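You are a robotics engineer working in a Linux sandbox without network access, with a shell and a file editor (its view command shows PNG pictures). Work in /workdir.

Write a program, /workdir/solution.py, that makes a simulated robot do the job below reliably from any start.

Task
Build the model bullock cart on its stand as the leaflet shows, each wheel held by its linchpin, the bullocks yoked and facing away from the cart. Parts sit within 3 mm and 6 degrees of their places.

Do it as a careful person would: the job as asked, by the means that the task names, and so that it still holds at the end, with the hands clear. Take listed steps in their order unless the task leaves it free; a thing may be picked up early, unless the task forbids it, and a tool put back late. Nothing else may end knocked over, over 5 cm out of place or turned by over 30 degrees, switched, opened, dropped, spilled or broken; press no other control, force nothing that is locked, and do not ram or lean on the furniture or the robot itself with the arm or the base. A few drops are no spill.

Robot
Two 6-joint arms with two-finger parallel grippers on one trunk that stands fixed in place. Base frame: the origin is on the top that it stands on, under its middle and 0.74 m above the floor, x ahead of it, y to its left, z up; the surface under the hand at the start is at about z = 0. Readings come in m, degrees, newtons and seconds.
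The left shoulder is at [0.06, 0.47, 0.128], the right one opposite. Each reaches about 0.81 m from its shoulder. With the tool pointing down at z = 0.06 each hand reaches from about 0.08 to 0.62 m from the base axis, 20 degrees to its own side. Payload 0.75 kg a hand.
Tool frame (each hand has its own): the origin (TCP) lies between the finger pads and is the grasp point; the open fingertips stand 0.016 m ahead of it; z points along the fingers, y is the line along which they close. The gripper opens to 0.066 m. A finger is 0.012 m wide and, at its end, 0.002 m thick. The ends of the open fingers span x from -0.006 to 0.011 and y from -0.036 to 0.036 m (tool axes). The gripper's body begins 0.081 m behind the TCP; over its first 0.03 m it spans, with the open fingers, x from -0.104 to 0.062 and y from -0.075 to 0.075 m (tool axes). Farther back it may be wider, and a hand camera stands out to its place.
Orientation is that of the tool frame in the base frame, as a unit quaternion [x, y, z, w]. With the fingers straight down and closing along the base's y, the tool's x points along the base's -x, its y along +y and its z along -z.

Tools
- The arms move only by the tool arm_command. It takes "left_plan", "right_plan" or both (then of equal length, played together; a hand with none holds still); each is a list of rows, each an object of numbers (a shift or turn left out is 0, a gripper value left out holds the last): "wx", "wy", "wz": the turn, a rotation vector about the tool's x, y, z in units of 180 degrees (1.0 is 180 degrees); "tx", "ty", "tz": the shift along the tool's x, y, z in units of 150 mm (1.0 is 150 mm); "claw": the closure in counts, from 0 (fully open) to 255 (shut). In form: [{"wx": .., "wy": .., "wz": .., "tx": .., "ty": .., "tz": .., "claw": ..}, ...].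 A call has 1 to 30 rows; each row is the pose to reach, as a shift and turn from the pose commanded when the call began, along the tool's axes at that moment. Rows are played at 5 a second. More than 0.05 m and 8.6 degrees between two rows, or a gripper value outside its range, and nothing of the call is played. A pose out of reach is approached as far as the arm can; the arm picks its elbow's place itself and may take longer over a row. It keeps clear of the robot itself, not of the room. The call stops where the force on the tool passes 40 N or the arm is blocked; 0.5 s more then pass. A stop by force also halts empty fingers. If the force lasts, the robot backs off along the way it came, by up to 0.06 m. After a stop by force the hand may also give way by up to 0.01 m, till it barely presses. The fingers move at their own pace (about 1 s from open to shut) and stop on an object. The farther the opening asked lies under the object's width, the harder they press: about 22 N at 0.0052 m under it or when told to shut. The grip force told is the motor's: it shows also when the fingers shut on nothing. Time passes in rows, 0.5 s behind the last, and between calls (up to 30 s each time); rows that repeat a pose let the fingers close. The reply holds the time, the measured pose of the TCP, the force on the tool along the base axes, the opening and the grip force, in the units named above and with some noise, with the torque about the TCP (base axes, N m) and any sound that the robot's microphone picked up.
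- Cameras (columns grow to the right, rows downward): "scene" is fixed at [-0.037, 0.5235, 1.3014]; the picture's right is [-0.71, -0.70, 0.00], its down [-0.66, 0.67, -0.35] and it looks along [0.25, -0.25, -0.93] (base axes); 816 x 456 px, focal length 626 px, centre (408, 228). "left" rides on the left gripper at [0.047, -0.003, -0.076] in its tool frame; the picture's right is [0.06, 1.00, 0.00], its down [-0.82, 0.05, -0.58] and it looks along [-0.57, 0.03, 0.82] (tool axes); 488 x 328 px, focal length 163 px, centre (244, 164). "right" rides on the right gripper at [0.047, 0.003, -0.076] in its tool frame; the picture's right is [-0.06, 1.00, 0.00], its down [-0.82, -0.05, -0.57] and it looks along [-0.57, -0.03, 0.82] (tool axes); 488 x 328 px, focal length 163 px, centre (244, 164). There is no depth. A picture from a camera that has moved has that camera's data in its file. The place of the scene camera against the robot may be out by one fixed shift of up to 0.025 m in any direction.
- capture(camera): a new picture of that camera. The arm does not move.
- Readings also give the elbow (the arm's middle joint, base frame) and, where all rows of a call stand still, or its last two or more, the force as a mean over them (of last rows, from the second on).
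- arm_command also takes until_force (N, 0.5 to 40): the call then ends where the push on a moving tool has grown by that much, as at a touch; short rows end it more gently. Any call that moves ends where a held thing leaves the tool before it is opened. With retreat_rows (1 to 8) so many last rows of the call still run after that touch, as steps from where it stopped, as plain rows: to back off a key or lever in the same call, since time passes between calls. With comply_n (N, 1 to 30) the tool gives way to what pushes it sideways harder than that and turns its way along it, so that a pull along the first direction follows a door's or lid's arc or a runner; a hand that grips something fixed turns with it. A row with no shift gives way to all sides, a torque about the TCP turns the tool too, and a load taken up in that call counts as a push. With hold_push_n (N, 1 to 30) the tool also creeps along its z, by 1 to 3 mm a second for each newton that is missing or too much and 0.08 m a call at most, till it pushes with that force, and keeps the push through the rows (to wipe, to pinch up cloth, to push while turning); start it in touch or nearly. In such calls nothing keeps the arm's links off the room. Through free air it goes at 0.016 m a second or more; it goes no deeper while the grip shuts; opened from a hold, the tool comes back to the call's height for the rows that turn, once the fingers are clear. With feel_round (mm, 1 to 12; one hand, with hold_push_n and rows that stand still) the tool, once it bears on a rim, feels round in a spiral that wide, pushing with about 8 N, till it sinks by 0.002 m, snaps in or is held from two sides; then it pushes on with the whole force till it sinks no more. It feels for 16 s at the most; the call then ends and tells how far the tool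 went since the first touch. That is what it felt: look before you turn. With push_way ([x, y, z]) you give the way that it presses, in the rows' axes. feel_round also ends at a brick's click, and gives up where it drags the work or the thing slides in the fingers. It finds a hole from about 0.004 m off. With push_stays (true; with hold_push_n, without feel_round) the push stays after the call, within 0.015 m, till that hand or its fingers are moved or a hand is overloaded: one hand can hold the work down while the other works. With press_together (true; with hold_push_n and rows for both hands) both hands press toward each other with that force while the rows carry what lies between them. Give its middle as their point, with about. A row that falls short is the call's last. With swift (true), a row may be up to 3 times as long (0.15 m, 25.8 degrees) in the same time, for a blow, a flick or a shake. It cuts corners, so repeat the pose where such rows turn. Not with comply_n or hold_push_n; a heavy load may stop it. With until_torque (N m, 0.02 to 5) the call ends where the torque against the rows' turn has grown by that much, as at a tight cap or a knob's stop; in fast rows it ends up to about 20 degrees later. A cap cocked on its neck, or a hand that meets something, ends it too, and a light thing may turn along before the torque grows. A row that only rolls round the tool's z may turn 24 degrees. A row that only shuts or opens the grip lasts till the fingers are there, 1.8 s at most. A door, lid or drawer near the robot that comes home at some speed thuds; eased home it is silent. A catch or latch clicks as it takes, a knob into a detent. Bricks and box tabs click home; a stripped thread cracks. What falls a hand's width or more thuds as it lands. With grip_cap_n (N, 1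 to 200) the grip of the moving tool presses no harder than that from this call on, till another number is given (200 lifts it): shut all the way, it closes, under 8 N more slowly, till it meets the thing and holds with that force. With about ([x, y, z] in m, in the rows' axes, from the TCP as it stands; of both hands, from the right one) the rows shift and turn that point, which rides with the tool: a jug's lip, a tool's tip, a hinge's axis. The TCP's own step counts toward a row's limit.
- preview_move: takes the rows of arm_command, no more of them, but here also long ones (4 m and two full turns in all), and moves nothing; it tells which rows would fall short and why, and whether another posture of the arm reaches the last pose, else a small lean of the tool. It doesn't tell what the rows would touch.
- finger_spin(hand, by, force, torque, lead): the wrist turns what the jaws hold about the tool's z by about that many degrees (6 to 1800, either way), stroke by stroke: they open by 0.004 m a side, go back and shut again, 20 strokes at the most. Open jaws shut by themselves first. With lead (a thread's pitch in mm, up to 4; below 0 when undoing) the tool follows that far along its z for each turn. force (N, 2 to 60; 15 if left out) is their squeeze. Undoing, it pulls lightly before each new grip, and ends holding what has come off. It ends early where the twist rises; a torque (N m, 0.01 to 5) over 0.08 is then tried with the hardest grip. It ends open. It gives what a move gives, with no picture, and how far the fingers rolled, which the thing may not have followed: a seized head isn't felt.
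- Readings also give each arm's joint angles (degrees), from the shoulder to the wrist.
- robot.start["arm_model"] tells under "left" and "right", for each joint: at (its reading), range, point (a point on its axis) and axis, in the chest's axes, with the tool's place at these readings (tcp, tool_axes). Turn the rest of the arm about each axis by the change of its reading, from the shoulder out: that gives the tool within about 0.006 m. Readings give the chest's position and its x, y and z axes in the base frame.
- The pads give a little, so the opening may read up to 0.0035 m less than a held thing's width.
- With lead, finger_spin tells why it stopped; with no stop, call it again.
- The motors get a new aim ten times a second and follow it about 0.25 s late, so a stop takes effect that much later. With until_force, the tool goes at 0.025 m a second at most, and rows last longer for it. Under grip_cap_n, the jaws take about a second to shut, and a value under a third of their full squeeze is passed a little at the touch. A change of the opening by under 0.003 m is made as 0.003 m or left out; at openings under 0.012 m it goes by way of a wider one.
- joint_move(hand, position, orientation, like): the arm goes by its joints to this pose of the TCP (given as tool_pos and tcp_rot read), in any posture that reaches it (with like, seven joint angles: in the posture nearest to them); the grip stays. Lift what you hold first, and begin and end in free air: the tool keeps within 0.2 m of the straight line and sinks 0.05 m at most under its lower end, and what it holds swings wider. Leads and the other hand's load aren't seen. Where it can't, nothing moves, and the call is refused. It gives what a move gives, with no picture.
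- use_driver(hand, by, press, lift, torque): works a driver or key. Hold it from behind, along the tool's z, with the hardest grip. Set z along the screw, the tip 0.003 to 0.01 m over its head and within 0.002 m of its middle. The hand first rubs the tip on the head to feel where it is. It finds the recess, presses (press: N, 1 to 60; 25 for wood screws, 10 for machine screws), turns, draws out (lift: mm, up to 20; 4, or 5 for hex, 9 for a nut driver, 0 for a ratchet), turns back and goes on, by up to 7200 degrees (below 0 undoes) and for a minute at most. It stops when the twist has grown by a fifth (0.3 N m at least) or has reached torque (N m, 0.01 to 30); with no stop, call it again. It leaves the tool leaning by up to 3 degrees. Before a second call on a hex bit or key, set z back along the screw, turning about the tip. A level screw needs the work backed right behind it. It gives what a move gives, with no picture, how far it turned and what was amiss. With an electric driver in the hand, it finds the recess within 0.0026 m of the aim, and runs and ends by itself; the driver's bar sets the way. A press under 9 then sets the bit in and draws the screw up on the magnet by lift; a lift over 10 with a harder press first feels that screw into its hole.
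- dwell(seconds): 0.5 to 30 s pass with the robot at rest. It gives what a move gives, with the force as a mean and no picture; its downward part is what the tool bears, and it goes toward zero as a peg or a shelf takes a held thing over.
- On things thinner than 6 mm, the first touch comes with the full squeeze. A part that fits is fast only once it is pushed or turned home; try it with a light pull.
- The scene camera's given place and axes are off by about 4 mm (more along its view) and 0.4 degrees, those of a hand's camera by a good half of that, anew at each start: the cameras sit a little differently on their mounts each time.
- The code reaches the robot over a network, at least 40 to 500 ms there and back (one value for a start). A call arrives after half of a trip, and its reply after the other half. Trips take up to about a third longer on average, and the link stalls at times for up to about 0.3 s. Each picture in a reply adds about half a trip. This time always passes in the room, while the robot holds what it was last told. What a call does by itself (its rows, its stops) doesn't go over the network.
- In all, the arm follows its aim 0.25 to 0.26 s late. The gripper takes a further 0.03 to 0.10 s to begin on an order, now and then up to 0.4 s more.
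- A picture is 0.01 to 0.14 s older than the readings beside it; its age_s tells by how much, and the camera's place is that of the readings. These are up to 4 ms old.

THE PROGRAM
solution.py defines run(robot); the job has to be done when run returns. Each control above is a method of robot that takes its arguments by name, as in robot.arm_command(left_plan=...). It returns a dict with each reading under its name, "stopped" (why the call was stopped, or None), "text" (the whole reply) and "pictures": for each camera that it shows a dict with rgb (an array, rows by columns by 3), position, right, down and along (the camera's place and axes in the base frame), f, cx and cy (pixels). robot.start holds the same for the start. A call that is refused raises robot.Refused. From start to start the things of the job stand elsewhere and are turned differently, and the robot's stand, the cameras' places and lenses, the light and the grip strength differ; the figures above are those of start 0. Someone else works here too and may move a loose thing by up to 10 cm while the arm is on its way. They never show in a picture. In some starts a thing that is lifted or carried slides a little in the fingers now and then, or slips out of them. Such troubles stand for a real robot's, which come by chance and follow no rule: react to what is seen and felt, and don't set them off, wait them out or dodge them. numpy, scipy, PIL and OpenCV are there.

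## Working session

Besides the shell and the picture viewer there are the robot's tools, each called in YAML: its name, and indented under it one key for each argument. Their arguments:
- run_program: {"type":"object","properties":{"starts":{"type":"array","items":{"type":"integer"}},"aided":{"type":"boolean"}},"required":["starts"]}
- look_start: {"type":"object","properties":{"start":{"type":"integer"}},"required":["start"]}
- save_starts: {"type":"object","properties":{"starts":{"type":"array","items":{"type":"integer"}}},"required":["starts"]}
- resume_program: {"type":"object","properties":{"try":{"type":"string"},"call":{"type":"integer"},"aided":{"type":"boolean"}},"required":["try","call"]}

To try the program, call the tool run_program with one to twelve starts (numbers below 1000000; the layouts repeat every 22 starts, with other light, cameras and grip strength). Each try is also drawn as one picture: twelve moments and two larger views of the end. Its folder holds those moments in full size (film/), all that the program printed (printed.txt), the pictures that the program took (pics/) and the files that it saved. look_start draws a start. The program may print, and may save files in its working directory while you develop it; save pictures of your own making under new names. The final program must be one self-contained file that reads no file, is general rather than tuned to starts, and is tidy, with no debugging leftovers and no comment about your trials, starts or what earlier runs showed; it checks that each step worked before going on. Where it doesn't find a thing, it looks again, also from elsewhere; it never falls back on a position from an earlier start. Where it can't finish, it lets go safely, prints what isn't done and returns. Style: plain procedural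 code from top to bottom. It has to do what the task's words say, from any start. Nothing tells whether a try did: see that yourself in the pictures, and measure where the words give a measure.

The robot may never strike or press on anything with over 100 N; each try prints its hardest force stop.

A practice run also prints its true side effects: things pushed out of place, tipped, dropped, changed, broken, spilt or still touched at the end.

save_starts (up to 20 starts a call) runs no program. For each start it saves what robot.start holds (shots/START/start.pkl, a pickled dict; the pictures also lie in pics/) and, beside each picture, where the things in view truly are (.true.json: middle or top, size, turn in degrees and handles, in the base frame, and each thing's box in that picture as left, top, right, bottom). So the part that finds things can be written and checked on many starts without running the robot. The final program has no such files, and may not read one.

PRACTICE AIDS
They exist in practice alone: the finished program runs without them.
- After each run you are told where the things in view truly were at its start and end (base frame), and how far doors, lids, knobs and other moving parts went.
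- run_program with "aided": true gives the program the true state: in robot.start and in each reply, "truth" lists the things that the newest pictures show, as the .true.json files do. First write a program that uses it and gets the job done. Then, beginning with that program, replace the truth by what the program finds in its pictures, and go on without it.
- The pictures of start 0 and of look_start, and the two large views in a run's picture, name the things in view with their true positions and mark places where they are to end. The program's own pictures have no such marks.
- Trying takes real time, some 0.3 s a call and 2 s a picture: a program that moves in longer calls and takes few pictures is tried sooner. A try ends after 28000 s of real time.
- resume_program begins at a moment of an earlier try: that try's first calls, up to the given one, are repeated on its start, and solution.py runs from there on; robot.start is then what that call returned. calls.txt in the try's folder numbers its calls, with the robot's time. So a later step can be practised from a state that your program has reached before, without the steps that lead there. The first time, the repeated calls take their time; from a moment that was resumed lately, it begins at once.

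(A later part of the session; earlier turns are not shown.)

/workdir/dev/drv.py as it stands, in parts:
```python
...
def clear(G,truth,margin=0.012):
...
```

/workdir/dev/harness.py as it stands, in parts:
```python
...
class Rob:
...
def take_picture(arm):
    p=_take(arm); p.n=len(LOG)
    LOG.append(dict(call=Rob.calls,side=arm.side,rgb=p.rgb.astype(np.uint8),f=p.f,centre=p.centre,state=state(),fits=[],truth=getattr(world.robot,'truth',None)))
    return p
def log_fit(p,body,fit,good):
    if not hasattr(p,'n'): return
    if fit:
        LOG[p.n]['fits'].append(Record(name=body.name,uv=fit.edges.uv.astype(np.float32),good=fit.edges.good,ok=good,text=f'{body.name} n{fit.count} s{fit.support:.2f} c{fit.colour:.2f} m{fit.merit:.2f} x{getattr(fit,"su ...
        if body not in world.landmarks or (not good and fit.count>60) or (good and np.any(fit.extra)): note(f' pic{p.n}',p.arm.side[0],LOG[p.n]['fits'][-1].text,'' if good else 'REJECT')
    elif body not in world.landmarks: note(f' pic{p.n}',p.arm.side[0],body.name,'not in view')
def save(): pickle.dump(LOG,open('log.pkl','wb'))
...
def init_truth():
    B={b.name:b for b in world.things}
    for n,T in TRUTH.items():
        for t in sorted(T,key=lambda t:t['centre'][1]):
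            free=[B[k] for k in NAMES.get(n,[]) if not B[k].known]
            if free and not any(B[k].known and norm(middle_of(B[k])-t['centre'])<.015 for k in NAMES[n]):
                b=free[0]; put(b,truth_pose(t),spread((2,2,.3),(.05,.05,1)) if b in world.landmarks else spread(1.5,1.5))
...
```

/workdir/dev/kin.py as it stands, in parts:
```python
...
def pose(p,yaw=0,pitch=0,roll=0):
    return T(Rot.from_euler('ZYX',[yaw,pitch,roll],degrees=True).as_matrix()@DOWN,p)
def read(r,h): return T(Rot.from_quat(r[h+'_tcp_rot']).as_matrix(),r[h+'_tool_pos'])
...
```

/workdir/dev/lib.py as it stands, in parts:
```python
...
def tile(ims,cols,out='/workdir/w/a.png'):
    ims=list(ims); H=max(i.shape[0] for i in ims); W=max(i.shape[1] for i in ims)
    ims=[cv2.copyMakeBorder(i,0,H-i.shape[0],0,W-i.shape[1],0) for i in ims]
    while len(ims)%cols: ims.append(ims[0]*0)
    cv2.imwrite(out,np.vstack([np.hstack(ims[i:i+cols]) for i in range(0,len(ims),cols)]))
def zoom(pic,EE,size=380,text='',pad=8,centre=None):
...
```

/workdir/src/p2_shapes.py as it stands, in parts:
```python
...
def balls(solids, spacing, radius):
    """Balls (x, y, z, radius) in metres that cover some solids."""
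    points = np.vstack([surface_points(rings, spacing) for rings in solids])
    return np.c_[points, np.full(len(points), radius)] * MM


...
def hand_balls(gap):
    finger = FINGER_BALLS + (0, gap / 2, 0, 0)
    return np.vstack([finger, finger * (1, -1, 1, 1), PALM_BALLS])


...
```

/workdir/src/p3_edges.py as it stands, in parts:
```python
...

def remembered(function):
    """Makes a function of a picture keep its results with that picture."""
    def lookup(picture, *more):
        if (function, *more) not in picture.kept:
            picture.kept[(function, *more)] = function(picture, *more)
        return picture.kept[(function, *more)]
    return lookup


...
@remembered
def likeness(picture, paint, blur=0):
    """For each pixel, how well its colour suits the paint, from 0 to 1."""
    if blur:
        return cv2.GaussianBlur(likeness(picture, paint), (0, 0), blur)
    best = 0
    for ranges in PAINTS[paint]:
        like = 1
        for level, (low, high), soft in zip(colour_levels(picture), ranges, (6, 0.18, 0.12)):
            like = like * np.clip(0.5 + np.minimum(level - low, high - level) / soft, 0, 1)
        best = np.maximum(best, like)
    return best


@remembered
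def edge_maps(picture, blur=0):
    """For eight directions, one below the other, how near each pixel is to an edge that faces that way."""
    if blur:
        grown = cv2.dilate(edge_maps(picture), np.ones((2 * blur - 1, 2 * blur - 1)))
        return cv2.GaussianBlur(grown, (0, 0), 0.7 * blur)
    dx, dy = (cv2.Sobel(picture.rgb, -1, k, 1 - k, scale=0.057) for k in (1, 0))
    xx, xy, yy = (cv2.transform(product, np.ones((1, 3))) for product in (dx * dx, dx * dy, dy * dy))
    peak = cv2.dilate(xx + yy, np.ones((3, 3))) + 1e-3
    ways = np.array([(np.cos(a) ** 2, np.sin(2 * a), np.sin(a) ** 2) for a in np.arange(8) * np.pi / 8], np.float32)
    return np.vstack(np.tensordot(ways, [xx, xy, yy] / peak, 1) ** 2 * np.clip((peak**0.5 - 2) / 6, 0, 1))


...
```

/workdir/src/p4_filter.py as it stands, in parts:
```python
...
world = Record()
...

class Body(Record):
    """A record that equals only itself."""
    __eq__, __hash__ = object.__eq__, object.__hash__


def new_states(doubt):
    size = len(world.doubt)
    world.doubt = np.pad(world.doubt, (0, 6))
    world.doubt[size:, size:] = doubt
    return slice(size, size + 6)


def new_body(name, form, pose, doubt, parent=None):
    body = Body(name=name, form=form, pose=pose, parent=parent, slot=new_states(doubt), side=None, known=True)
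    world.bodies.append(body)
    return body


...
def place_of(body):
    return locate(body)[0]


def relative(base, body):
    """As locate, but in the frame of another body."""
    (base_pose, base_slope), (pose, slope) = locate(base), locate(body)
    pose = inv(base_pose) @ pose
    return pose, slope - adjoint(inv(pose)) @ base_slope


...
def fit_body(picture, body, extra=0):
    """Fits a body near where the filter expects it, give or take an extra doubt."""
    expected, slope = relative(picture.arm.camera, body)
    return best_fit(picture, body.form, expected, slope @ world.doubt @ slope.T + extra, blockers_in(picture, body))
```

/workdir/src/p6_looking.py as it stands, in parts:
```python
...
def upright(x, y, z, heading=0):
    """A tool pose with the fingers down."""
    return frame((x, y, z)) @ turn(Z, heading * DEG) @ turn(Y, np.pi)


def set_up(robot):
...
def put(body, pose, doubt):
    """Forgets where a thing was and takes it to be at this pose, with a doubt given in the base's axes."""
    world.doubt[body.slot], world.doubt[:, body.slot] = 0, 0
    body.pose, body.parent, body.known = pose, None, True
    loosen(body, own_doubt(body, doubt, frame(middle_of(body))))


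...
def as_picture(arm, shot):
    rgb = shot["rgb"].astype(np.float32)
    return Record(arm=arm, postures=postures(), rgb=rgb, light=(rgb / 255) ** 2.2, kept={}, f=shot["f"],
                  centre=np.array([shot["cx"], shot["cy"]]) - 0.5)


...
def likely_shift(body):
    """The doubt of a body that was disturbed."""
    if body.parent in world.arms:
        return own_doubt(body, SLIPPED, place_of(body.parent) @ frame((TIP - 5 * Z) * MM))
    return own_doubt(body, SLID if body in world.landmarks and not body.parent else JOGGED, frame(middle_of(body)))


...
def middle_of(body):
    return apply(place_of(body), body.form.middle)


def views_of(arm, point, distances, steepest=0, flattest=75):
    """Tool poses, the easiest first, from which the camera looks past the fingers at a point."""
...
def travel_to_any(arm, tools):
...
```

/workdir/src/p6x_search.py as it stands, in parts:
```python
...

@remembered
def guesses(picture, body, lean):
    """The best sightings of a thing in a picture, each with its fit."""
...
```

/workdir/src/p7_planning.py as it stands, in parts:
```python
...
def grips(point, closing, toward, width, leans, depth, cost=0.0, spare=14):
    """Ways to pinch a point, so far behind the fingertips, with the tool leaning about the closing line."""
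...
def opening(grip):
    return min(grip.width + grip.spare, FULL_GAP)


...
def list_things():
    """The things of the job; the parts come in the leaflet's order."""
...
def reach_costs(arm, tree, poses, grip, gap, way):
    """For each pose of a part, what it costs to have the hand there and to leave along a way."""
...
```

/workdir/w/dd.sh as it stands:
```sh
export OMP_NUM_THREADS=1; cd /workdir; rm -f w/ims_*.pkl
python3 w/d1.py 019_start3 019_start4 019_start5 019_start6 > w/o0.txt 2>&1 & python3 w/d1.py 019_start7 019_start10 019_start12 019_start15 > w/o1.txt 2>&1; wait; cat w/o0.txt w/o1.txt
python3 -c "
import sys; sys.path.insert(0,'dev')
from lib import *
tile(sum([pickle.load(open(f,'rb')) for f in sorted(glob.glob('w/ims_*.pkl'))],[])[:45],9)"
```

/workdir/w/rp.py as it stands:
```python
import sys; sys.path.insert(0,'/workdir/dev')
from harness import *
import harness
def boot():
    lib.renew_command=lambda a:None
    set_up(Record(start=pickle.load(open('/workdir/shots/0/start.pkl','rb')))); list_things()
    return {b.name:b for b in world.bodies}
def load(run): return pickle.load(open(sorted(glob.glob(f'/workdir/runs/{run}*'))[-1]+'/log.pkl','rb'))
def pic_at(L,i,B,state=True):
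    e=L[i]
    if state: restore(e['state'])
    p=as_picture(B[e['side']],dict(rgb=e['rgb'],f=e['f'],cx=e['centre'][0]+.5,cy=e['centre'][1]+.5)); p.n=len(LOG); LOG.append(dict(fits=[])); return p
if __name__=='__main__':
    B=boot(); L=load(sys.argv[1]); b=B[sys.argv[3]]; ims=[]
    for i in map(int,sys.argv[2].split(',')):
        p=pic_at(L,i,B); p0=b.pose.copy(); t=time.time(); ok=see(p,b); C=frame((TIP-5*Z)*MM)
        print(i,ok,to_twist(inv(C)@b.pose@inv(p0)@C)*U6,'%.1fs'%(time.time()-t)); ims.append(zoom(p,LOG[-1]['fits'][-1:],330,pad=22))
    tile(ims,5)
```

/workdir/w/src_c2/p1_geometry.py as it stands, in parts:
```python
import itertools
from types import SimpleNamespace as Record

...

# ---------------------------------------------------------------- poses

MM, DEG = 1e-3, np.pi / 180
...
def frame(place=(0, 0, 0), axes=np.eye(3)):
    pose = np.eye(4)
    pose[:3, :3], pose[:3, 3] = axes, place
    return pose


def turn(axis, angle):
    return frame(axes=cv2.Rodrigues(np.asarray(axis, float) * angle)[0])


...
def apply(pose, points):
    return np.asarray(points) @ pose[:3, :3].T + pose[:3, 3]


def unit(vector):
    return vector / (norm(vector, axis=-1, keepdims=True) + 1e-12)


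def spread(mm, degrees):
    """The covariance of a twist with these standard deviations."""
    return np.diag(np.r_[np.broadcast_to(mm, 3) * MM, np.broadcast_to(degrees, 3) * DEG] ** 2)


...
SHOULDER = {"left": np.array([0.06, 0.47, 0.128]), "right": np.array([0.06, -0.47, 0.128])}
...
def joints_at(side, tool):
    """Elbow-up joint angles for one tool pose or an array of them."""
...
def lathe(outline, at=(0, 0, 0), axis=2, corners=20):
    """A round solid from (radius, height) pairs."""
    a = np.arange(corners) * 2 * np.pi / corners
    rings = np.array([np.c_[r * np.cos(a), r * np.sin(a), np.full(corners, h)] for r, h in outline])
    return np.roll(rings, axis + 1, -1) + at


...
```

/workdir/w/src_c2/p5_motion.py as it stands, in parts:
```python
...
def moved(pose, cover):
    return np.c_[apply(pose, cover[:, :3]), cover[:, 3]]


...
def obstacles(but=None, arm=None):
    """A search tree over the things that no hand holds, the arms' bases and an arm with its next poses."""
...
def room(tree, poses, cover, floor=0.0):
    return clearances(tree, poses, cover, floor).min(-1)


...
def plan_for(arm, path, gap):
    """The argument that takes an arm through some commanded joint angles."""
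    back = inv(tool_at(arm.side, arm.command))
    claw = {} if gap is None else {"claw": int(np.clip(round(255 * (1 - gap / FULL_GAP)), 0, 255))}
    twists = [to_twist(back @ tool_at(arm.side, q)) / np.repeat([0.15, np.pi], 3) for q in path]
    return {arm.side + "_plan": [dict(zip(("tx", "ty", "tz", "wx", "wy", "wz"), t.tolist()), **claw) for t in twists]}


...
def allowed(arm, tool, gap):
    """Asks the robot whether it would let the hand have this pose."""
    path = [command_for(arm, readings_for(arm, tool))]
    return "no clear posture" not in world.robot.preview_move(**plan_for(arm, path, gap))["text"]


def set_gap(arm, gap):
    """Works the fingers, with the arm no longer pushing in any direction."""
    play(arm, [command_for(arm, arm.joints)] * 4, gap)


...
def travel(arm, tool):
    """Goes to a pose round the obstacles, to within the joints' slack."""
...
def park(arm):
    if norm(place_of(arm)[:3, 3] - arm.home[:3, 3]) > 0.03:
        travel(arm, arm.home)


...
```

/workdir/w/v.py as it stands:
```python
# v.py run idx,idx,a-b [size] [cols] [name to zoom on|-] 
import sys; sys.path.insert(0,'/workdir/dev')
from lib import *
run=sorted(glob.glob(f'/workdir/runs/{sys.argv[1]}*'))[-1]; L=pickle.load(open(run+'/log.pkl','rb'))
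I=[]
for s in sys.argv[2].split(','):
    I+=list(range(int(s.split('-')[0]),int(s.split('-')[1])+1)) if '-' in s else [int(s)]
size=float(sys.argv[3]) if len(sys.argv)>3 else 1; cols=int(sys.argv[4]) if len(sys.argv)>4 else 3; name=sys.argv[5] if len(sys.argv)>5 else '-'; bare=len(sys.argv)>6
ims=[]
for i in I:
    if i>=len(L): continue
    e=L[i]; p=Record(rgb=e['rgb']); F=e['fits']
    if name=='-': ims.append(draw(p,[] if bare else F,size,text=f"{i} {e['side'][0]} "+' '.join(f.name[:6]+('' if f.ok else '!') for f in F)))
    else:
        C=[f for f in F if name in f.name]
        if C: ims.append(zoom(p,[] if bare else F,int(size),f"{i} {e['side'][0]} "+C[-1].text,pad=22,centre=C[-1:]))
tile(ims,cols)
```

```bash
cd /workdir; cat /tmp/bash_jobs.1000/dc8b2bbd2366/stdout | cut -c1-230; tail -3 /tmp/bash_jobs.1000/dc8b2bbd2366/stderr
```

```text
[0]  pic0 l left n203 s0.87 c0.83 m0.79 x1 
[0]  pic1 r right n191 s0.85 c0.68 m0.70 x2 
[0]  pic7 l left n160 s0.85 c0.79 m0.76 x0 
[0]  pic12 r right n150 s0.82 c0.61 m0.64 x0 
3 stand ok 20s | ev 186 e 2.1 9:0.75 6:0.76 0:0.79 2:0.80 11:0.82 5:0.81 3:0.76 10:0.76 8:0.83 1:0.75
3 left board ok 10s | ev 118 e 521.0 6:0.73 10:0.81 9:0.85 1:0.95 8:0.86 0:0.78 2:0.75 | ev 85 e 1.9 3:0.86 5:0.83 4:0.93 0:0.68 11:0.68 2:0.69 10:0.71 8:0.72 9:0.69
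3 left linchpin NO 5s | ev 3 e 423.7 2:0.55 0:0.60
3 right linchpin NO 4s | ev 3 e 423.7 2:0.55 0:0.60
[0]  pic13 l left n177 s0.84 c0.72 m0.71 x4 
[0]  pic14 r right n180 s0.80 c0.66 m0.66 x1 
[0]  pic20 l left n135 s0.80 c0.86 m0.77 x1 
[0]  pic25 r right n147 s0.78 c0.57 m0.60 x0 
4 stand ok 23s | ev 165 e 7.8 6:0.78 2:0.80 0:0.79 11:0.77 1:0.76 10:0.72 8:0.79 9:0.61 5:0.75
4 left board ok 10s | ev 109 e 516.3 6:0.79 9:0.78 10:0.80 8:0.80 1:0.90 0:0.60 11:0.71 | ev 91 e 3.4 3:0.86 5:0.76 4:0.79 2:0.78 11:0.69 0:0.71 10:0.71 8:0.80 9:0.66
4 right board ok 10s | ev 100 e 3.4 6:0.79 9:0.78 10:0.83 8:0.79 1:0.89 0:0.62 11:0.71 | ev 90 e 518.6 2:0.78 3:0.85 5:0.76 4:0.78 11:0.69 0:0.70 10:0.71 8:0.76 9:0.65
4 white bullock NO 9s | ev 10 e 2.6 5:0.48 3:0.61 0:0.54 | ev -3 e 419.1 1:0.45 8:0.41 9:0.40
4 left linchpin NO 4s | ev 2 e 12.3 4:0.56
4 right linchpin NO 4s | ev 2 e 12.3 4:0.56
[0]  pic26 l left n198 s0.81 c0.72 m0.70 x2 
[0]  pic27 r right n190 s0.85 c0.67 m0.68 x1 
[0]  pic33 l left n175 s0.86 c0.83 m0.79 x0 
[0]  pic38 r right n157 s0.83 c0.39 m0.52 x0 
[0]  pic0 l left n184 s0.82 c0.82 m0.75 x4 
[0]  pic1 r right n174 s0.82 c0.70 m0.68 x2 
[0]  pic7 l left n150 s0.82 c0.75 m0.72 x0 
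[0]  pic12 r right n139 s0.74 c0.52 m0.55 x0 
7 stand ok 22s | ev 194 e 4.2 11:0.74 6:0.88 0:0.90 2:0.89 5:0.82 3:0.82 10:0.70 1:0.72 8:0.75 9:0.57
7 left board ok 10s | ev 96 e 523.3 6:0.79 9:0.70 10:0.73 8:0.72 1:0.85 0:0.62 2:0.66 11:0.64 | ev 86 e 4.1 5:0.84 3:0.88 4:0.94 2:0.59 0:0.59 11:0.63 10:0.71 6:0.72 9:0.51 8:0.58
7 right board ok 9s | ev 86 e 520.8 3:0.88 5:0.84 4:0.94 2:0.60 0:0.60 11:0.63 10:0.71 6:0.72 9:0.51 8:0.57 | ev 85 e 2.7 8:0.72 9:0.70 10:0.75 1:0.85 6:0.79 0:0.62 2:0.65
7 black bullock NO 6s | ev 10 e 1.9 0:0.54 8:0.53 1:0.47 9:0.47 2:0.51
7 doll ok 9s | ev 7 e 682.5 2:0.69 8:0.41 9:0.67 0:0.55 | ev 7 e 3.9 3:0.66 4:0.62
7 right linchpin NO 4s | ev 1 e 52.8 4:0.55
[0]  pic13 l left n232 s0.86 c0.66 m0.69 x15 
[0]  pic14 r right n180 s0.85 c0.74 m0.74 x2 
[0]  pic20 l left n166 s0.81 c0.83 m0.76 x1 
[0]  pic25 r right n156 s0.84 c0.57 m0.62 x0 
10 stand ok 24s | ev 139 e 2.4 6:0.84 11:0.82 5:0.79 10:0.79 8:0.79 0:0.90 | ev 72 e 316.2 8:0.62 6:0.58 0:0.69 2:0.65 11:0.58 5:0.45 10:0.57 1:0.53 3:0.57 9:0.62
10 left board ok 10s | ev 95 e 518.2 9:0.72 1:0.79 10:0.76 8:0.67 6:0.74 2:0.78 0:0.79 | ev 60 e 2.0 3:0.71 5:0.68 4:0.71 0:0.65 11:0.69 2:0.58 10:0.64 8:0.77 9:0.62
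10 left linchpin NO 4s | ev 3 e 12.0 5:0.62 6:0.49
10 right linchpin NO 3s | ev 3 e 12.0 5:0.62 6:0.48
[0]  pic26 l left n194 s0.83 c0.74 m0.71 x3 
[0]  pic27 r right n202 s0.86 c0.79 m0.76 x5 
[0]  pic33 l left n164 s0.86 c0.89 m0.82 x0 
[0]  pic38 r right n154 s0.82 c0.46 m0.54 x0 
12 stand ok 93s | ev 163 e 4.8 10:0.84 11:0.79 0:0.85 2:0.83 6:0.75 8:0.84 9:0.80
12 right board ok 9s | ev 93 e 517.2 3:0.84 5:0.82 2:0.80 11:0.75 10:0.83 6:0.80 0:0.77 8:0.79 | ev 71 e 2.4 0:0.82 9:0.78 10:0.67 1:0.90 6:0.77
12 black bullock NO 12s | ev 17 e 1.4 0:0.62 9:0.51 10:0.50 1:0.53 6:0.50
12 yoke NO 6s | ev 7 e 15.4 6:0.77
[0]  pic39 l left n187 s0.86 c0.73 m0.73 x2 
[0]  pic40 r right n190 s0.83 c0.68 m0.69 x3 
[0]  pic46 l left n161 s0.86 c0.90 m0.83 x0 
[0]  pic51 r right n151 s0.83 c0.53 m0.59 x0 
15 stand ok 33s | ev 195 e 4.3 6:0.79 11:0.83 2:0.84 0:0.84 8:0.82 5:0.81 10:0.80 9:0.75 1:0.75
15 left board ok 11s | ev 100 e 3.0 2:0.80 5:0.88 6:0.75 3:0.89 11:0.66 10:0.70 0:0.76 8:0.75 9:0.58 | ev 80 e 516.9 9:0.85 10:0.86 1:0.97 0:0.74 6:0.71
15 right board ok 11s | ev 83 e 516.4 2:0.82 5:0.87 6:0.74 3:0.88 11:0.65 10:0.83 0:0.74 8:0.81 | ev 80 e 2.6 10:0.85 9:0.84 1:0.97 0:0.74 6:0.71
15 yoke NO 9s | ev 2 e 53.1 10:0.54 9:0.42
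15 right linchpin NO 4s | ev 3 e 8.8 5:0.61 | ev 2 e 379.9 2:0.64 3:0.43
real	10m14.403s
user	12m52.605s
sys	0m44.747s
```

View /workdir/w/a.png

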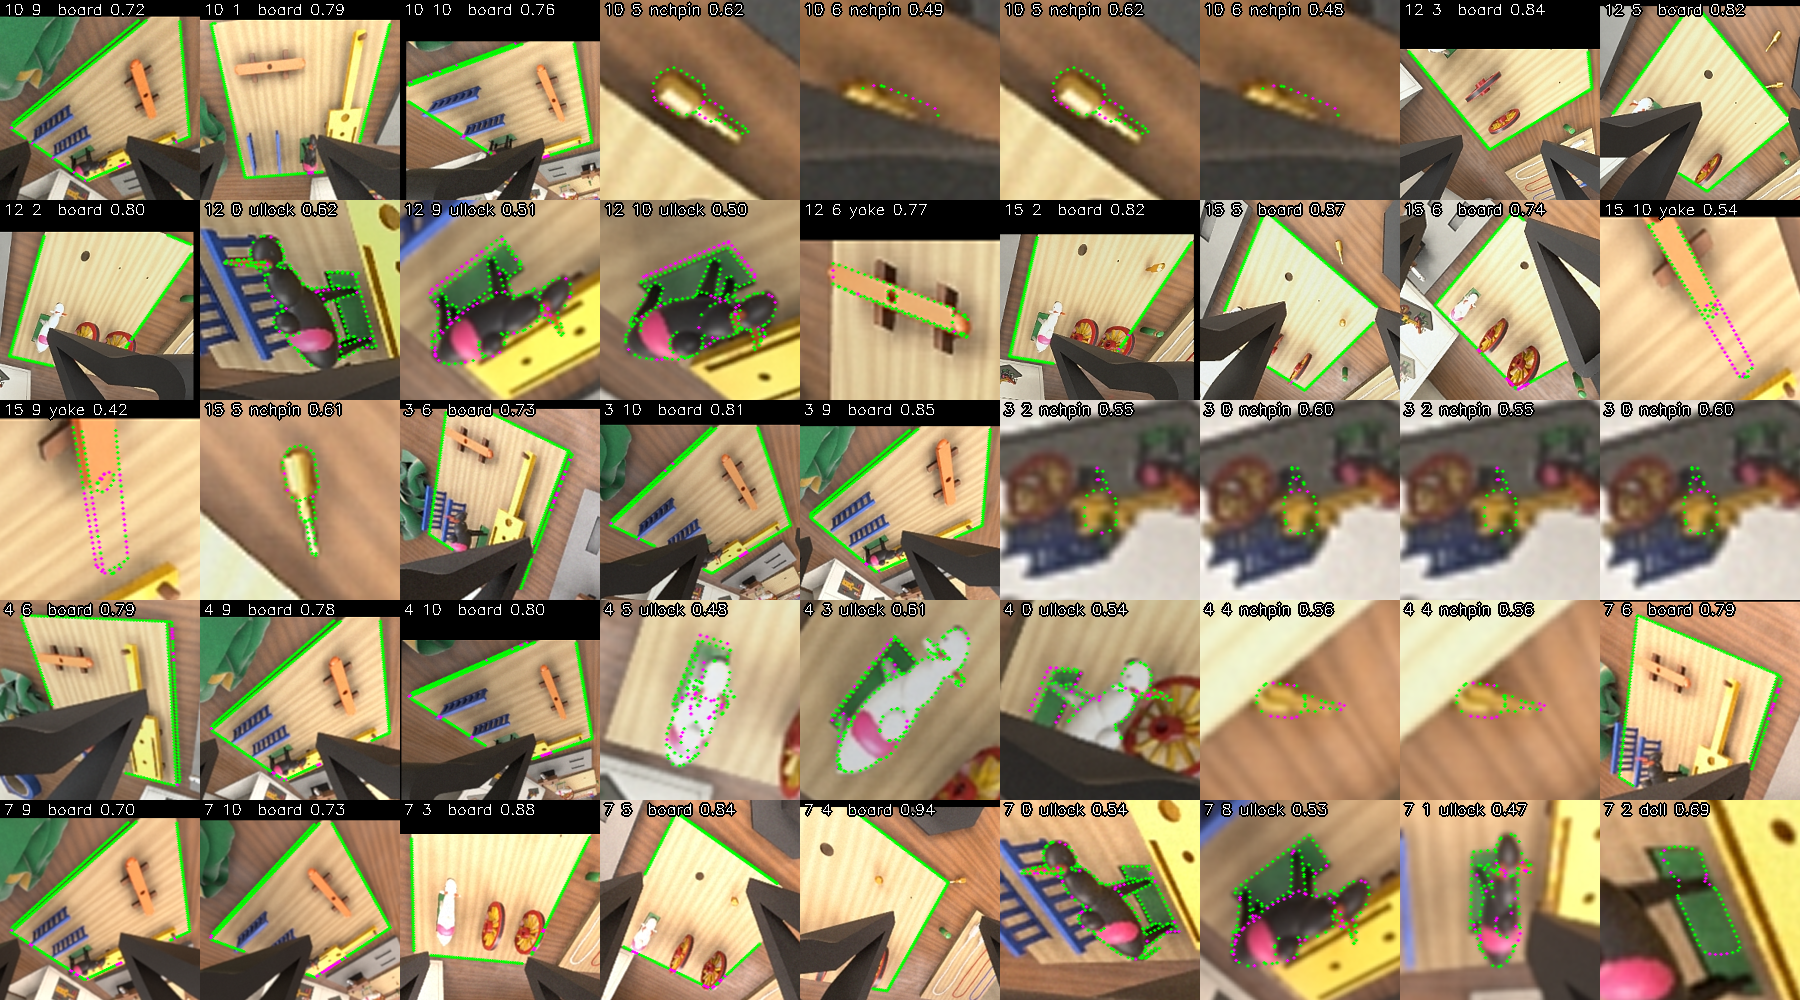

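```bash
cd /workdir; python3 - <<'E'
p='/workdir/src/p3_edges.py'; s=open(p).read()
a=s.index('def remembered'); b=s.index('@remembered\ndef colour_levels')
s=s[:a]+s[b:]
s=s.replace('@remembered\ndef colour_levels','@lru_cache(8)\ndef colour_levels').replace('@remembered\ndef likeness','@lru_cache(80)\ndef likeness').replace('@remembered\ndef edge_maps','@lru_cache(24)\ndef edge_maps')
s=s.replace('likeness(picture, paint), (0, 0), blur','likeness(picture, paint, 0), (0, 0), blur').replace('def likeness(picture, paint, blur=0)','def likeness(picture, paint, blur)').replace('def edge_maps(picture, blur=0)','def edge_maps(picture, blur)').replace('edge_maps(picture), np','edge_maps(picture, 0), np')
open(p,'w').write(s)
p='/workdir/src/p1_geometry.py'; s=open(p).read()
s=s.replace('from types import SimpleNamespace as Record','from functools import lru_cache\nfrom types import SimpleNamespace')
s=s.replace('''# ---------------------------------------------------------------- poses
''','''
class Record(SimpleNamespace):
    """Named values. A record equals only itself."""
    __eq__, __ne__, __hash__ = object.__eq__, object.__ne__, object.__hash__


# ---------------------------------------------------------------- poses
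''')
open(p,'w').write(s)
p='/workdir/src/p4_filter.py'; s=open(p).read()
a=s.index('class Body'); b=s.index('def new_states'); s=s[:a]+s[b:]; s=s.replace('Body(name','Record(name')
open(p,'w').write(s)
p='/workdir/src/p6_looking.py'; s=open(p).read()
s=s.replace(' kept={},','')
open(p,'w').write(s)
p='/workdir/src/p6x_search.py'; s=open(p).read()
s=s.replace('@remembered','@lru_cache(200)')
open(p,'w').write(s)
E
cat > w/p1.py <<'E'
import sys; sys.path.insert(0,'/workdir/w')
from rp import *
import json
B=boot(); lib.note=lambda *a:None
def layout(k):
    for b in world.things: b.known=False; b.parent=None
    TRUTH.clear()
    for f in glob.glob(f'/workdir/shots/{k}/pics/*.true.json')+glob.glob(f'/workdir/shots/{k}/*.true.json'):
        J=json.load(open(f)); J=J if isinstance(J,list) else J.get('things',J.get('truth'))
        for t in J: TRUTH.setdefault(t['name'],[]).append(t)
    init_truth()
    if not B['left board'].known: put(B['left board'],frame((.345,round(place_of(B['stand'])[1,3]/.05)*.05+.25,0)),spread(1,1))
if __name__=='__main__':
  for k in range(22):
    layout(k)
    for n in('left linchpin','right linchpin'):
        part=B[n]
        if not part.known: continue
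        m=middle_of(part); d=(m-SHOULDER['left'])[:2]; ax=place_of(part)[:3,2]
        if norm(d)>.2: continue
        tree,poses=obstacles(),place_of(part)@part.twins; arm=B['left']
        picks=np.array([reach_costs(arm,tree,poses,g,opening(g),Z*.028) for g in part.kind.grips])
        ok=np.argwhere(np.isfinite(picks)); ok=ok[np.argsort(picks[tuple(ok.T)])]
        out=[]
        for g,t in ok[:4]:
            T=poses[t]@part.kind.grips[g].tool; out.append('g%d c%.1f in%.0f'%(g,picks[g,t],-np.degrees(np.arcsin(T[:2,2]@unit(d)))))
        print(k,'r%.0f z%.0f'%(norm(d)/MM,m[2]/MM),'axis-radial %.0f'%np.degrees(np.arccos(ax[:2]@unit(d))),'edge %.0f'%((-apply(inv(place_of(B['left board'])),m)[0]*np.sign(place_of(B['left board'])[0,0])-.14)/MM),len(ok),out)
E
export OMP_NUM_THREADS=1; ls shots/0 shots/0/pics; python3 w/p1.py
```

```text
shots/0:
pics
start.pkl

shots/0/pics:
000_left.json
000_left.png
000_left.true.json
000_right.json
000_right.png
000_right.true.json
000_scene.json
000_scene.png
000_scene.true.json
0 r170 z6 axis-radial 38 edge 14 22 ['g19 c1.6 in9', 'g18 c1.6 in9', 'g18 c1.7 in-0', 'g20 c1.7 in-0']
1 r150 z6 axis-radial 117 edge 11 5 ['g19 c2.4 in13', 'g18 c2.8 in13', 'g22 c3.1 in-0', 'g21 c3.2 in13']
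1 r165 z23 axis-radial 90 edge -10 115 ['g1 c0.6 in-0', 'g0 c0.6 in-0', 'g1 c0.6 in-0', 'g0 c0.6 in-0']
2 r135 z6 axis-radial 81 edge 10 1 ['g23 c2.9 in15']
2 r174 z20 axis-radial 163 edge -4 44 ['g12 c1.2 in0', 'g12 c1.3 in-4', 'g22 c1.4 in4', 'g14 c1.4 in0']
4 r133 z6 axis-radial 72 edge 14 1 ['g18 c2.7 in14']
5 r127 z6 axis-radial 78 edge 31 3 ['g18 c1.8 in15', 'g14 c2.0 in15', 'g15 c2.0 in15']
5 r199 z6 axis-radial 149 edge -42 2 ['g20 c2.9 in15', 'g20 c3.0 in-0']
6 r139 z6 axis-radial 85 edge 10 0 []
6 r184 z6 axis-radial 148 edge -10 16 ['g12 c1.3 in-0', 'g13 c1.3 in-0', 'g14 c1.6 in-0', 'g10 c1.6 in-17']
7 r185 z6 axis-radial 82 edge 15 14 ['g13 c1.2 in-0', 'g12 c1.3 in-0', 'g10 c1.4 in3', 'g11 c1.4 in3']
8 r198 z23 axis-radial 90 edge -59 115 ['g0 c0.6 in-0', 'g1 c0.6 in-0', 'g1 c0.6 in-0', 'g0 c0.6 in-0']
9 r125 z6 axis-radial 128 edge 20 0 []
10 r136 z6 axis-radial 77 edge 13 1 ['g23 c2.3 in15']
10 r150 z6 axis-radial 129 edge 32 18 ['g23 c1.6 in12', 'g22 c1.7 in12', 'g19 c1.7 in0', 'g16 c1.7 in12']
11 r138 z6 axis-radial 147 edge 14 0 []
11 r176 z6 axis-radial 52 edge 11 16 ['g13 c1.3 in-0', 'g12 c1.3 in-0', 'g11 c1.4 in12', 'g10 c1.4 in12']
12 r153 z6 axis-radial 115 edge 61 16 ['g16 c1.7 in8', 'g23 c1.7 in14', 'g19 c1.8 in0', 'g21 c1.8 in0']
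12 r145 z6 axis-radial 174 edge 18 0 []
13 r175 z6 axis-radial 47 edge 19 22 ['g22 c1.6 in11', 'g23 c1.7 in11', 'g13 c1.7 in0', 'g12 c1.7 in0']
13 r135 z6 axis-radial 92 edge 11 0 []
14 r157 z20 axis-radial 90 edge -23 99 ['g1 c0.6 in-0', 'g0 c0.6 in-0', 'g1 c0.6 in-0', 'g0 c0.6 in-0']
15 r174 z6 axis-radial 82 edge 21 5 ['g13 c1.3 in0', 'g10 c1.6 in3', 'g11 c1.7 in3', 'g23 c2.6 in0']
16 r178 z6 axis-radial 98 edge 29 15 ['g12 c1.3 in0', 'g13 c1.3 in0', 'g14 c1.6 in0', 'g15 c1.7 in0']
17 r199 z20 axis-radial 66 edge -79 38 ['g13 c1.1 in-0', 'g12 c1.2 in-0', 'g10 c1.2 in8', 'g14 c1.4 in-0']
17 r159 z20 axis-radial 90 edge -31 99 ['g1 c0.6 in-0', 'g0 c0.6 in-0', 'g1 c0.6 in-0', 'g0 c0.6 in-0']
18 r148 z20 axis-radial 14 edge 1 37 ['g13 c1.2 in0', 'g11 c1.2 in19', 'g13 c1.5 in4', 'g13 c1.5 in-4']
19 r140 z6 axis-radial 113 edge 19 4 ['g18 c1.7 in14', 'g20 c2.0 in14', 'g14 c2.5 in14', 'g23 c2.6 in14']
20 r124 z6 axis-radial 121 edge 22 1 ['g18 c2.4 in13']
20 r189 z6 axis-radial 81 edge 14 24 ['g13 c1.2 in-0', 'g12 c1.3 in-0', 'g10 c1.4 in3', 'g11 c1.4 in3']
21 r133 z6 axis-radial 105 edge 12 0 []
21 r169 z20 axis-radial 90 edge -16 107 ['g0 c0.6 in-0', 'g1 c0.6 in-0', 'g1 c0.6 in-0', 'g0 c0.6 in-0']
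```

```bash
cd /workdir; cat > solution.py <<'E'
import sys; sys.path.insert(0,'/workdir/dev')
from harness import *
def run(robot):
  try:
    robot=Rob(robot); set_up(robot); list_things(); a=world.arms[0]; park(a.other)
    travel(a,upright(.26,.47,.14)); 
    def ok(T,gap):
        path=[joints_at('left',T)]
        return "no clear posture" not in robot.preview_move(**plan_for(a,path,gap))["text"]
    for gap,rs in ((.047,(115,125,135,145)),(.02,(125,))):
      set_gap(a,gap)
      for r in rs:
        row=[]
        for spin in range(0,360,30):
            lo,hi=-15,49
            for _ in range(5):
                m=(lo+hi)/2
                T=frame((.06+r*MM,.47,.003))@turn(Y,m*DEG)@upright(0,0,0,spin)@frame(-TIP*MM)
                if ok(T,gap): hi=m
                else: lo=m
            row.append(int(hi))
        print(gap,r,row)
    for p,d,s,f in (((.12,.47,.03),(.2,.24),35,60),((.13,.42,.03),(.2,.24),50,75),((.13,.52,.03),(.16,.2),20,45)):
        V,c=views_of(a,np.array(p),d,s,f); travel_to_any(a,[v for v in V if v[2,3]>.12][:8]); take_picture(a)
  finally: save()
E
```

```text
(no output)
```

run_program:
  starts: [4]
  aided: true

```text
start 4: the program ran to its end; ended at 72 s after 312 calls; force stops 0; side effects: none; picture: runs/020_start4/film.png
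truly, at the start (base frame, m): cart stand middle [0.344, 0.19, 0.04], turned -95.0 degrees; cart wheel middle [0.405, 0.525, 0.044], turned 0.0 degrees; brass linchpin middle [0.292, 0.599, 0.006], turned 34.0 degrees; cart side rail middle [0.409, -0.106, 0.026], turned -88.0 degrees; cart wheel middle [0.405, 0.45, 0.044], turned 0.0 degrees; brass linchpin middle [0.191, 0.495, 0.006], turned 173.0 degrees; cart side rail middle [0.411, -0.161, 0.026], turned -88.0 degrees; white toy bullock middle [0.394, 0.37, 0.047], turned -90.0 degrees; black toy bullock middle [0.407, -0.046, 0.047], turned -88.0 degrees; cart bed middle [0.34, 0.017, 0.035], turned -88.0 degrees; cart yoke middle [0.26, -0.115, 0.027], turned -88.0 degrees; green peg doll middle [0.194, 0.544, 0.021], turned 98.0 degrees; cart body board middle [0.338, -0.063, 0.011], turned -88.0 degrees; green cloth middle [0.388, -0.278, 0.024], its own corners [[0.387, -0.268, 0.001], [0.304, -0.326, 0.002], [0.439, -0.246, 0.033], [0.515, -0.295, 0.001]], 17% lying open; cart leaflet middle [0.607, 0.204, 0.133], turned -91.0 degrees; yellow plug middle [0.259, -0.392, 0.02], turned -90.0 degrees
truly, at the end (base frame, m): cart stand middle [0.344, 0.19, 0.04], turned -95.0 degrees; cart wheel middle [0.405, 0.525, 0.044], turned 0.0 degrees; brass linchpin middle [0.292, 0.599, 0.006], turned 34.0 degrees; cart side rail middle [0.409, -0.106, 0.026], turned -88.0 degrees; cart wheel middle [0.405, 0.45, 0.044], turned 0.0 degrees; brass linchpin middle [0.191, 0.495, 0.006], turned 173.0 degrees; cart side rail middle [0.411, -0.161, 0.026], turned -88.0 degrees; black toy bullock middle [0.407, -0.046, 0.047], turned -88.0 degrees; cart bed middle [0.34, 0.017, 0.035], turned -88.0 degrees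; cart yoke middle [0.26, -0.115, 0.027], turned -88.0 degrees; green peg doll middle [0.194, 0.544, 0.021], turned 98.0 degrees; yellow plug middle [0.259, -0.434, 0.02], turned -90.0 degrees; yellow plug middle [0.259, -0.392, 0.02], turned -90.0 degrees; green plug middle [0.259, -0.476, 0.02], turned -90.0 degrees; cart wheel board middle [0.345, 0.45, 0.007], turned -90.0 degrees; green plug middle [0.259, -0.518, 0.02], turned -90.0 degrees
0.047 115 [17, 45, 49, 49, 49, 47, 49, 49, 49, 49, 49, 39]
0.047 125 [9, 25, 39, 39, 33, 29, 49, 33, 39, 39, 33, 25]
0.047 135 [1, 17, 23, 23, 25, 21, 49, 23, 25, 23, 21, 15]
0.047 145 [-3, 9, 15, 13, 17, 13, 49, 15, 15, 15, 13, 7]
0.02 125 [9, 21, 21, 19, 25, 23, 49, 25, 23, 21, 21, 19]
```

```bash
cd /workdir; export OMP_NUM_THREADS=1; python3 w/v.py 020 0-2 1.3 3 - bare
```

```text
(no output)
```

View /workdir/w/a.png

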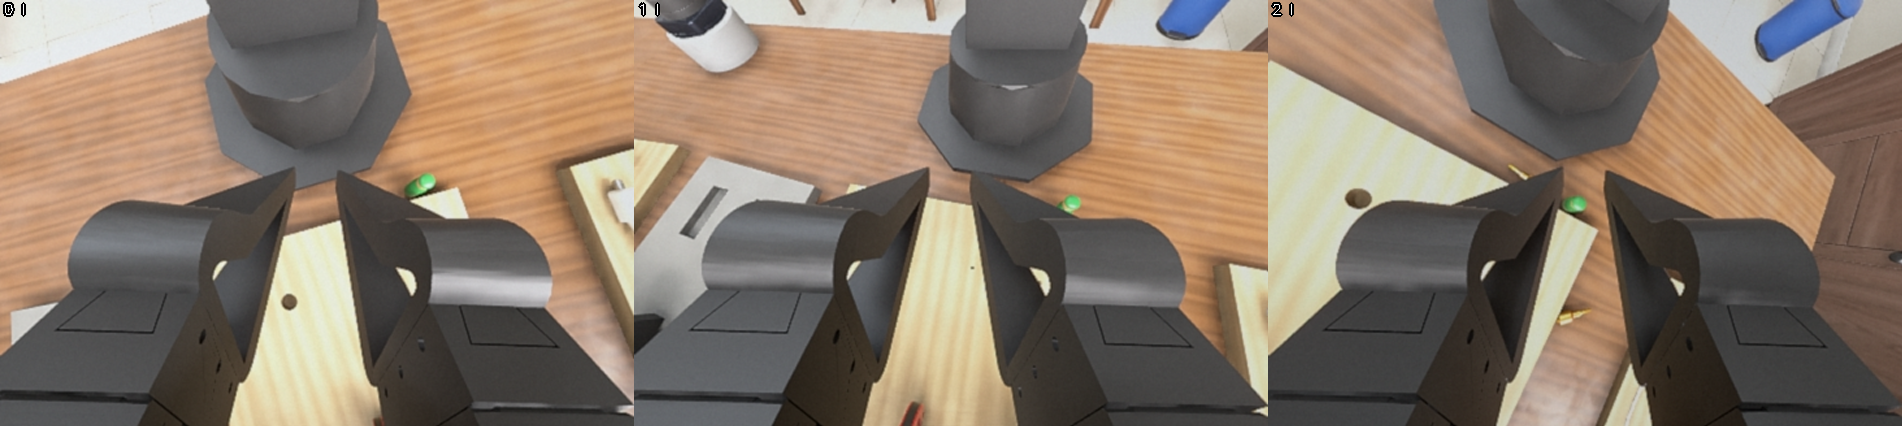

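```bash
cd /workdir
cat > w/f1.py <<'E'
import sys; sys.path.insert(0,'/workdir/w')
from rp import *
B=boot(); ims=[]; lib.note=lambda *a:None; import harness; harness.note=lambda *a:None
for run in ('019_start3','019_start4','018_start2','018_start0','018_start1'):
    try: L=load(run)
    except Exception: continue
    n=0
    for i,e in enumerate(L):
        S=e['state']['bodies']; o='left' if e['side']=='right' else 'right'
        if S[o]['held'] and 'pin' in S[o]['held'] and n<7:
            p=pic_at(L,i,B); h=B[o]; part=h.held; exp=relative(p.arm.camera,h)[0]
            f=fit_body(p,h); g=fit_body(p,part,likely_shift(part)*.1)
            if not f or not g: continue
            n+=1; d=(apply(f.pose,TIP*MM)-apply(exp,TIP*MM))/MM
            print(run,i,'fingers m%.2f n%d x%.0f'%(f.merit,f.count,f.surprise),d,'pin m%.2f c%.2f n%d x%.0f'%(g.merit,g.colour,g.count,g.surprise),'dist %.0f'%(norm(g.pose[:3,3])/MM))
            ims.append(zoom(p,[f.edges,g.edges],270,f'{i}',pad=22,centre=[g.edges]))
tile(ims[:21],7)
E
export OMP_NUM_THREADS=1; ls runs | tr '\n' ' '; python3 w/f1.py
```

```text
003_start10 004_start0 005_start0 005_start12 006_start0 007_start0 007_start5 008_start0 009_start0 010_start0 011_start0 012_start0 013_start0 014_start0 015_start0 015_start1 016_start0 016_start1 017_start0 018_start0 018_start1 018_start2 019_start10 019_start12 019_start15 019_start3 019_start4 019_start5 019_start6 019_start7 020_start4 019_start3 56 fingers m0.67 n126 x4 [-0.87 -0.15 -0.59] pin m0.65 c0.64 n76 x2 dist 137
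019_start3 57 fingers m0.68 n127 x5 [-0.4   1.03 -0.02] pin m0.73 c0.86 n77 x0 dist 135
019_start3 58 fingers m0.57 n122 x4 [-0.66 -0.14 -0.69] pin m0.73 c0.79 n83 x1 dist 113
019_start3 59 fingers m0.60 n157 x5 [-0.46  0.85  0.17] pin m0.60 c0.60 n65 x1 dist 127
019_start3 60 fingers m0.74 n141 x4 [-0.24  0.84  0.09] pin m0.53 c0.61 n48 x1 dist 140
018_start2 55 fingers m0.58 n91 x13 [-0.12  1.61  0.68] pin m0.35 c0.47 n26 x4 dist 124
018_start0 50 fingers m0.53 n34 x0 [-0.13  0.14  0.12] pin m0.52 c0.59 n27 x0 dist 246
018_start0 52 fingers m0.46 n20 x0 [0.01 0.15 0.11] pin m0.37 c0.62 n16 x0 dist 248
018_start0 54 fingers m0.38 n15 x0 [-0.02  0.08  0.06] pin m0.49 c0.48 n29 x0 dist 248
018_start0 56 fingers m0.58 n24 x0 [-0.03 -0.    0.01] pin m0.32 c0.40 n17 x0 dist 249
018_start0 58 fingers m0.50 n30 x0 [-0.02  0.02  0.02] pin m0.51 c0.49 n18 x3 dist 256
018_start0 60 fingers m0.41 n26 x0 [0.02 0.07 0.04] pin m0.43 c0.29 n29 x0 dist 250
018_start0 62 fingers m0.59 n58 x0 [0.08 0.1  0.04] pin m0.33 c0.31 n18 x0 dist 246
018_start1 56 fingers m0.57 n83 x0 [-0.38  0.14 -0.04] pin m0.90 c0.87 n18 x1 dist 160
```

View /workdir/w/a.png

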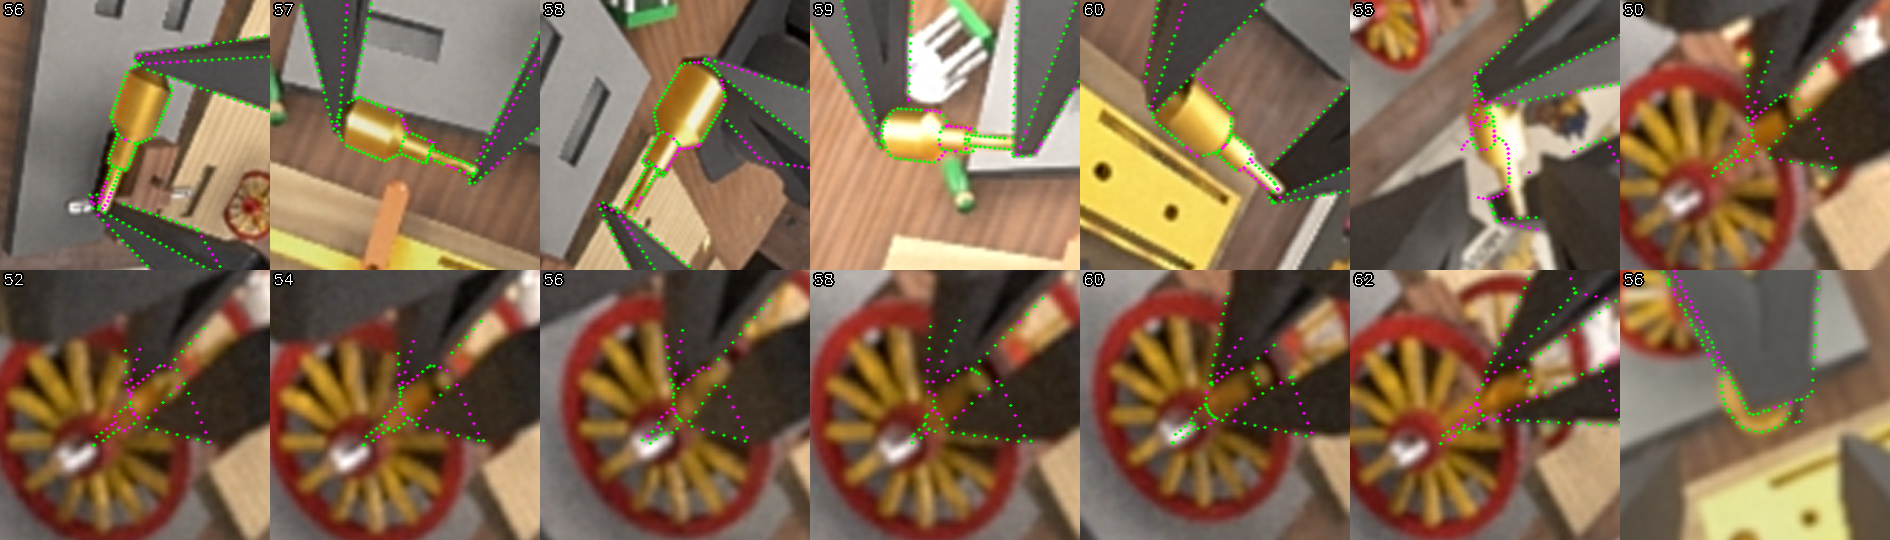

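```bash
cd /workdir; cat > w/b1.py <<'E'
import sys; sys.path.insert(0,'/workdir/w')
from rp import *
B=boot()
TAB={(47,115):[17,45,49,49,49,47],(47,125):[9,25,39,39,33,29],(47,135):[1,17,23,23,25,21],(47,145):[-3,9,15,13,17,13],(20,125):[9,21,21,19,25,23]}
print(len(hand_balls(.02)),len(FINGER_BALLS),len(PALM_BALLS))
for R,H,R2 in ((85,95,50),(75,80,50),(85,80,50),(90,70,55),(95,65,55),(80,75,60)):
    tree=cKDTree(moved(frame((.06,.47,0)),balls([lathe([(R,8),(R,H)]),lathe([(R2,H),(R2,180)])],7,0))[:,:3]); out=[]
    for (g,r),row in TAB.items():
        ms=np.arange(-15,50,2); d=[]
        for spin,want in zip(range(0,180,30),row):
            T=np.array([frame((.06+r*MM,.47,.003))@turn(Y,m*DEG)@upright(0,0,0,spin)@frame(-TIP*MM) for m in ms])
            ok=room(tree,T,hand_balls(g*MM),-9)>.5*MM; d.append(int(ms[np.flatnonzero(~ok)[-1]]+2-want) if (~ok).any() else -15-want)
        out.append(d)
    print(R,H,R2,*out)
E
export OMP_NUM_THREADS=1; python3 w/b1.py
```

```text
1146 419 308
85 95 50 [0, -28, -26, -26, -22, -28] [6, -12, -22, -24, -14, -14] [10, -8, -12, -10, -12, -12] [8, -6, -4, -2, -6, -8] [6, -8, -6, -4, -10, -8]
75 80 50 [-14, -44, -34, -34, -30, -28] [-10, -26, -32, -30, -22, -14] [-2, -18, -24, -20, -22, -12] [0, -14, -16, -14, -18, -8] [-10, -22, -18, -10, -16, -8]
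85 80 50 [-14, -34, -24, -26, -22, -28] [-10, -24, -24, -26, -14, -14] [-2, -18, -16, -18, -14, -12] [2, -12, -16, -14, -14, -8] [-10, -22, -14, -10, -16, -8]
90 70 55 [-12, -30, -22, -22, -18, -24] [-10, -18, -20, -20, -12, -12] [-6, -18, -12, -14, -10, -8] [-8, -20, -12, -12, -12, -4] [-10, -18, -8, -8, -12, -6]
95 65 55 [-12, -26, -16, -18, -12, -22] [-10, -16, -16, -16, -6, -12] [-6, -14, -10, -10, -8, -8] [-8, -16, -8, -8, -8, -4] [-10, -14, -8, -8, -10, -6]
80 75 60 [-8, -38, -30, -30, -26, -22] [-8, -26, -26, -24, -18, -8] [-4, -22, -18, -14, -14, -6] [-2, -16, -16, -10, -12, -2] [-8, -22, -10, -4, -10, -2]
```

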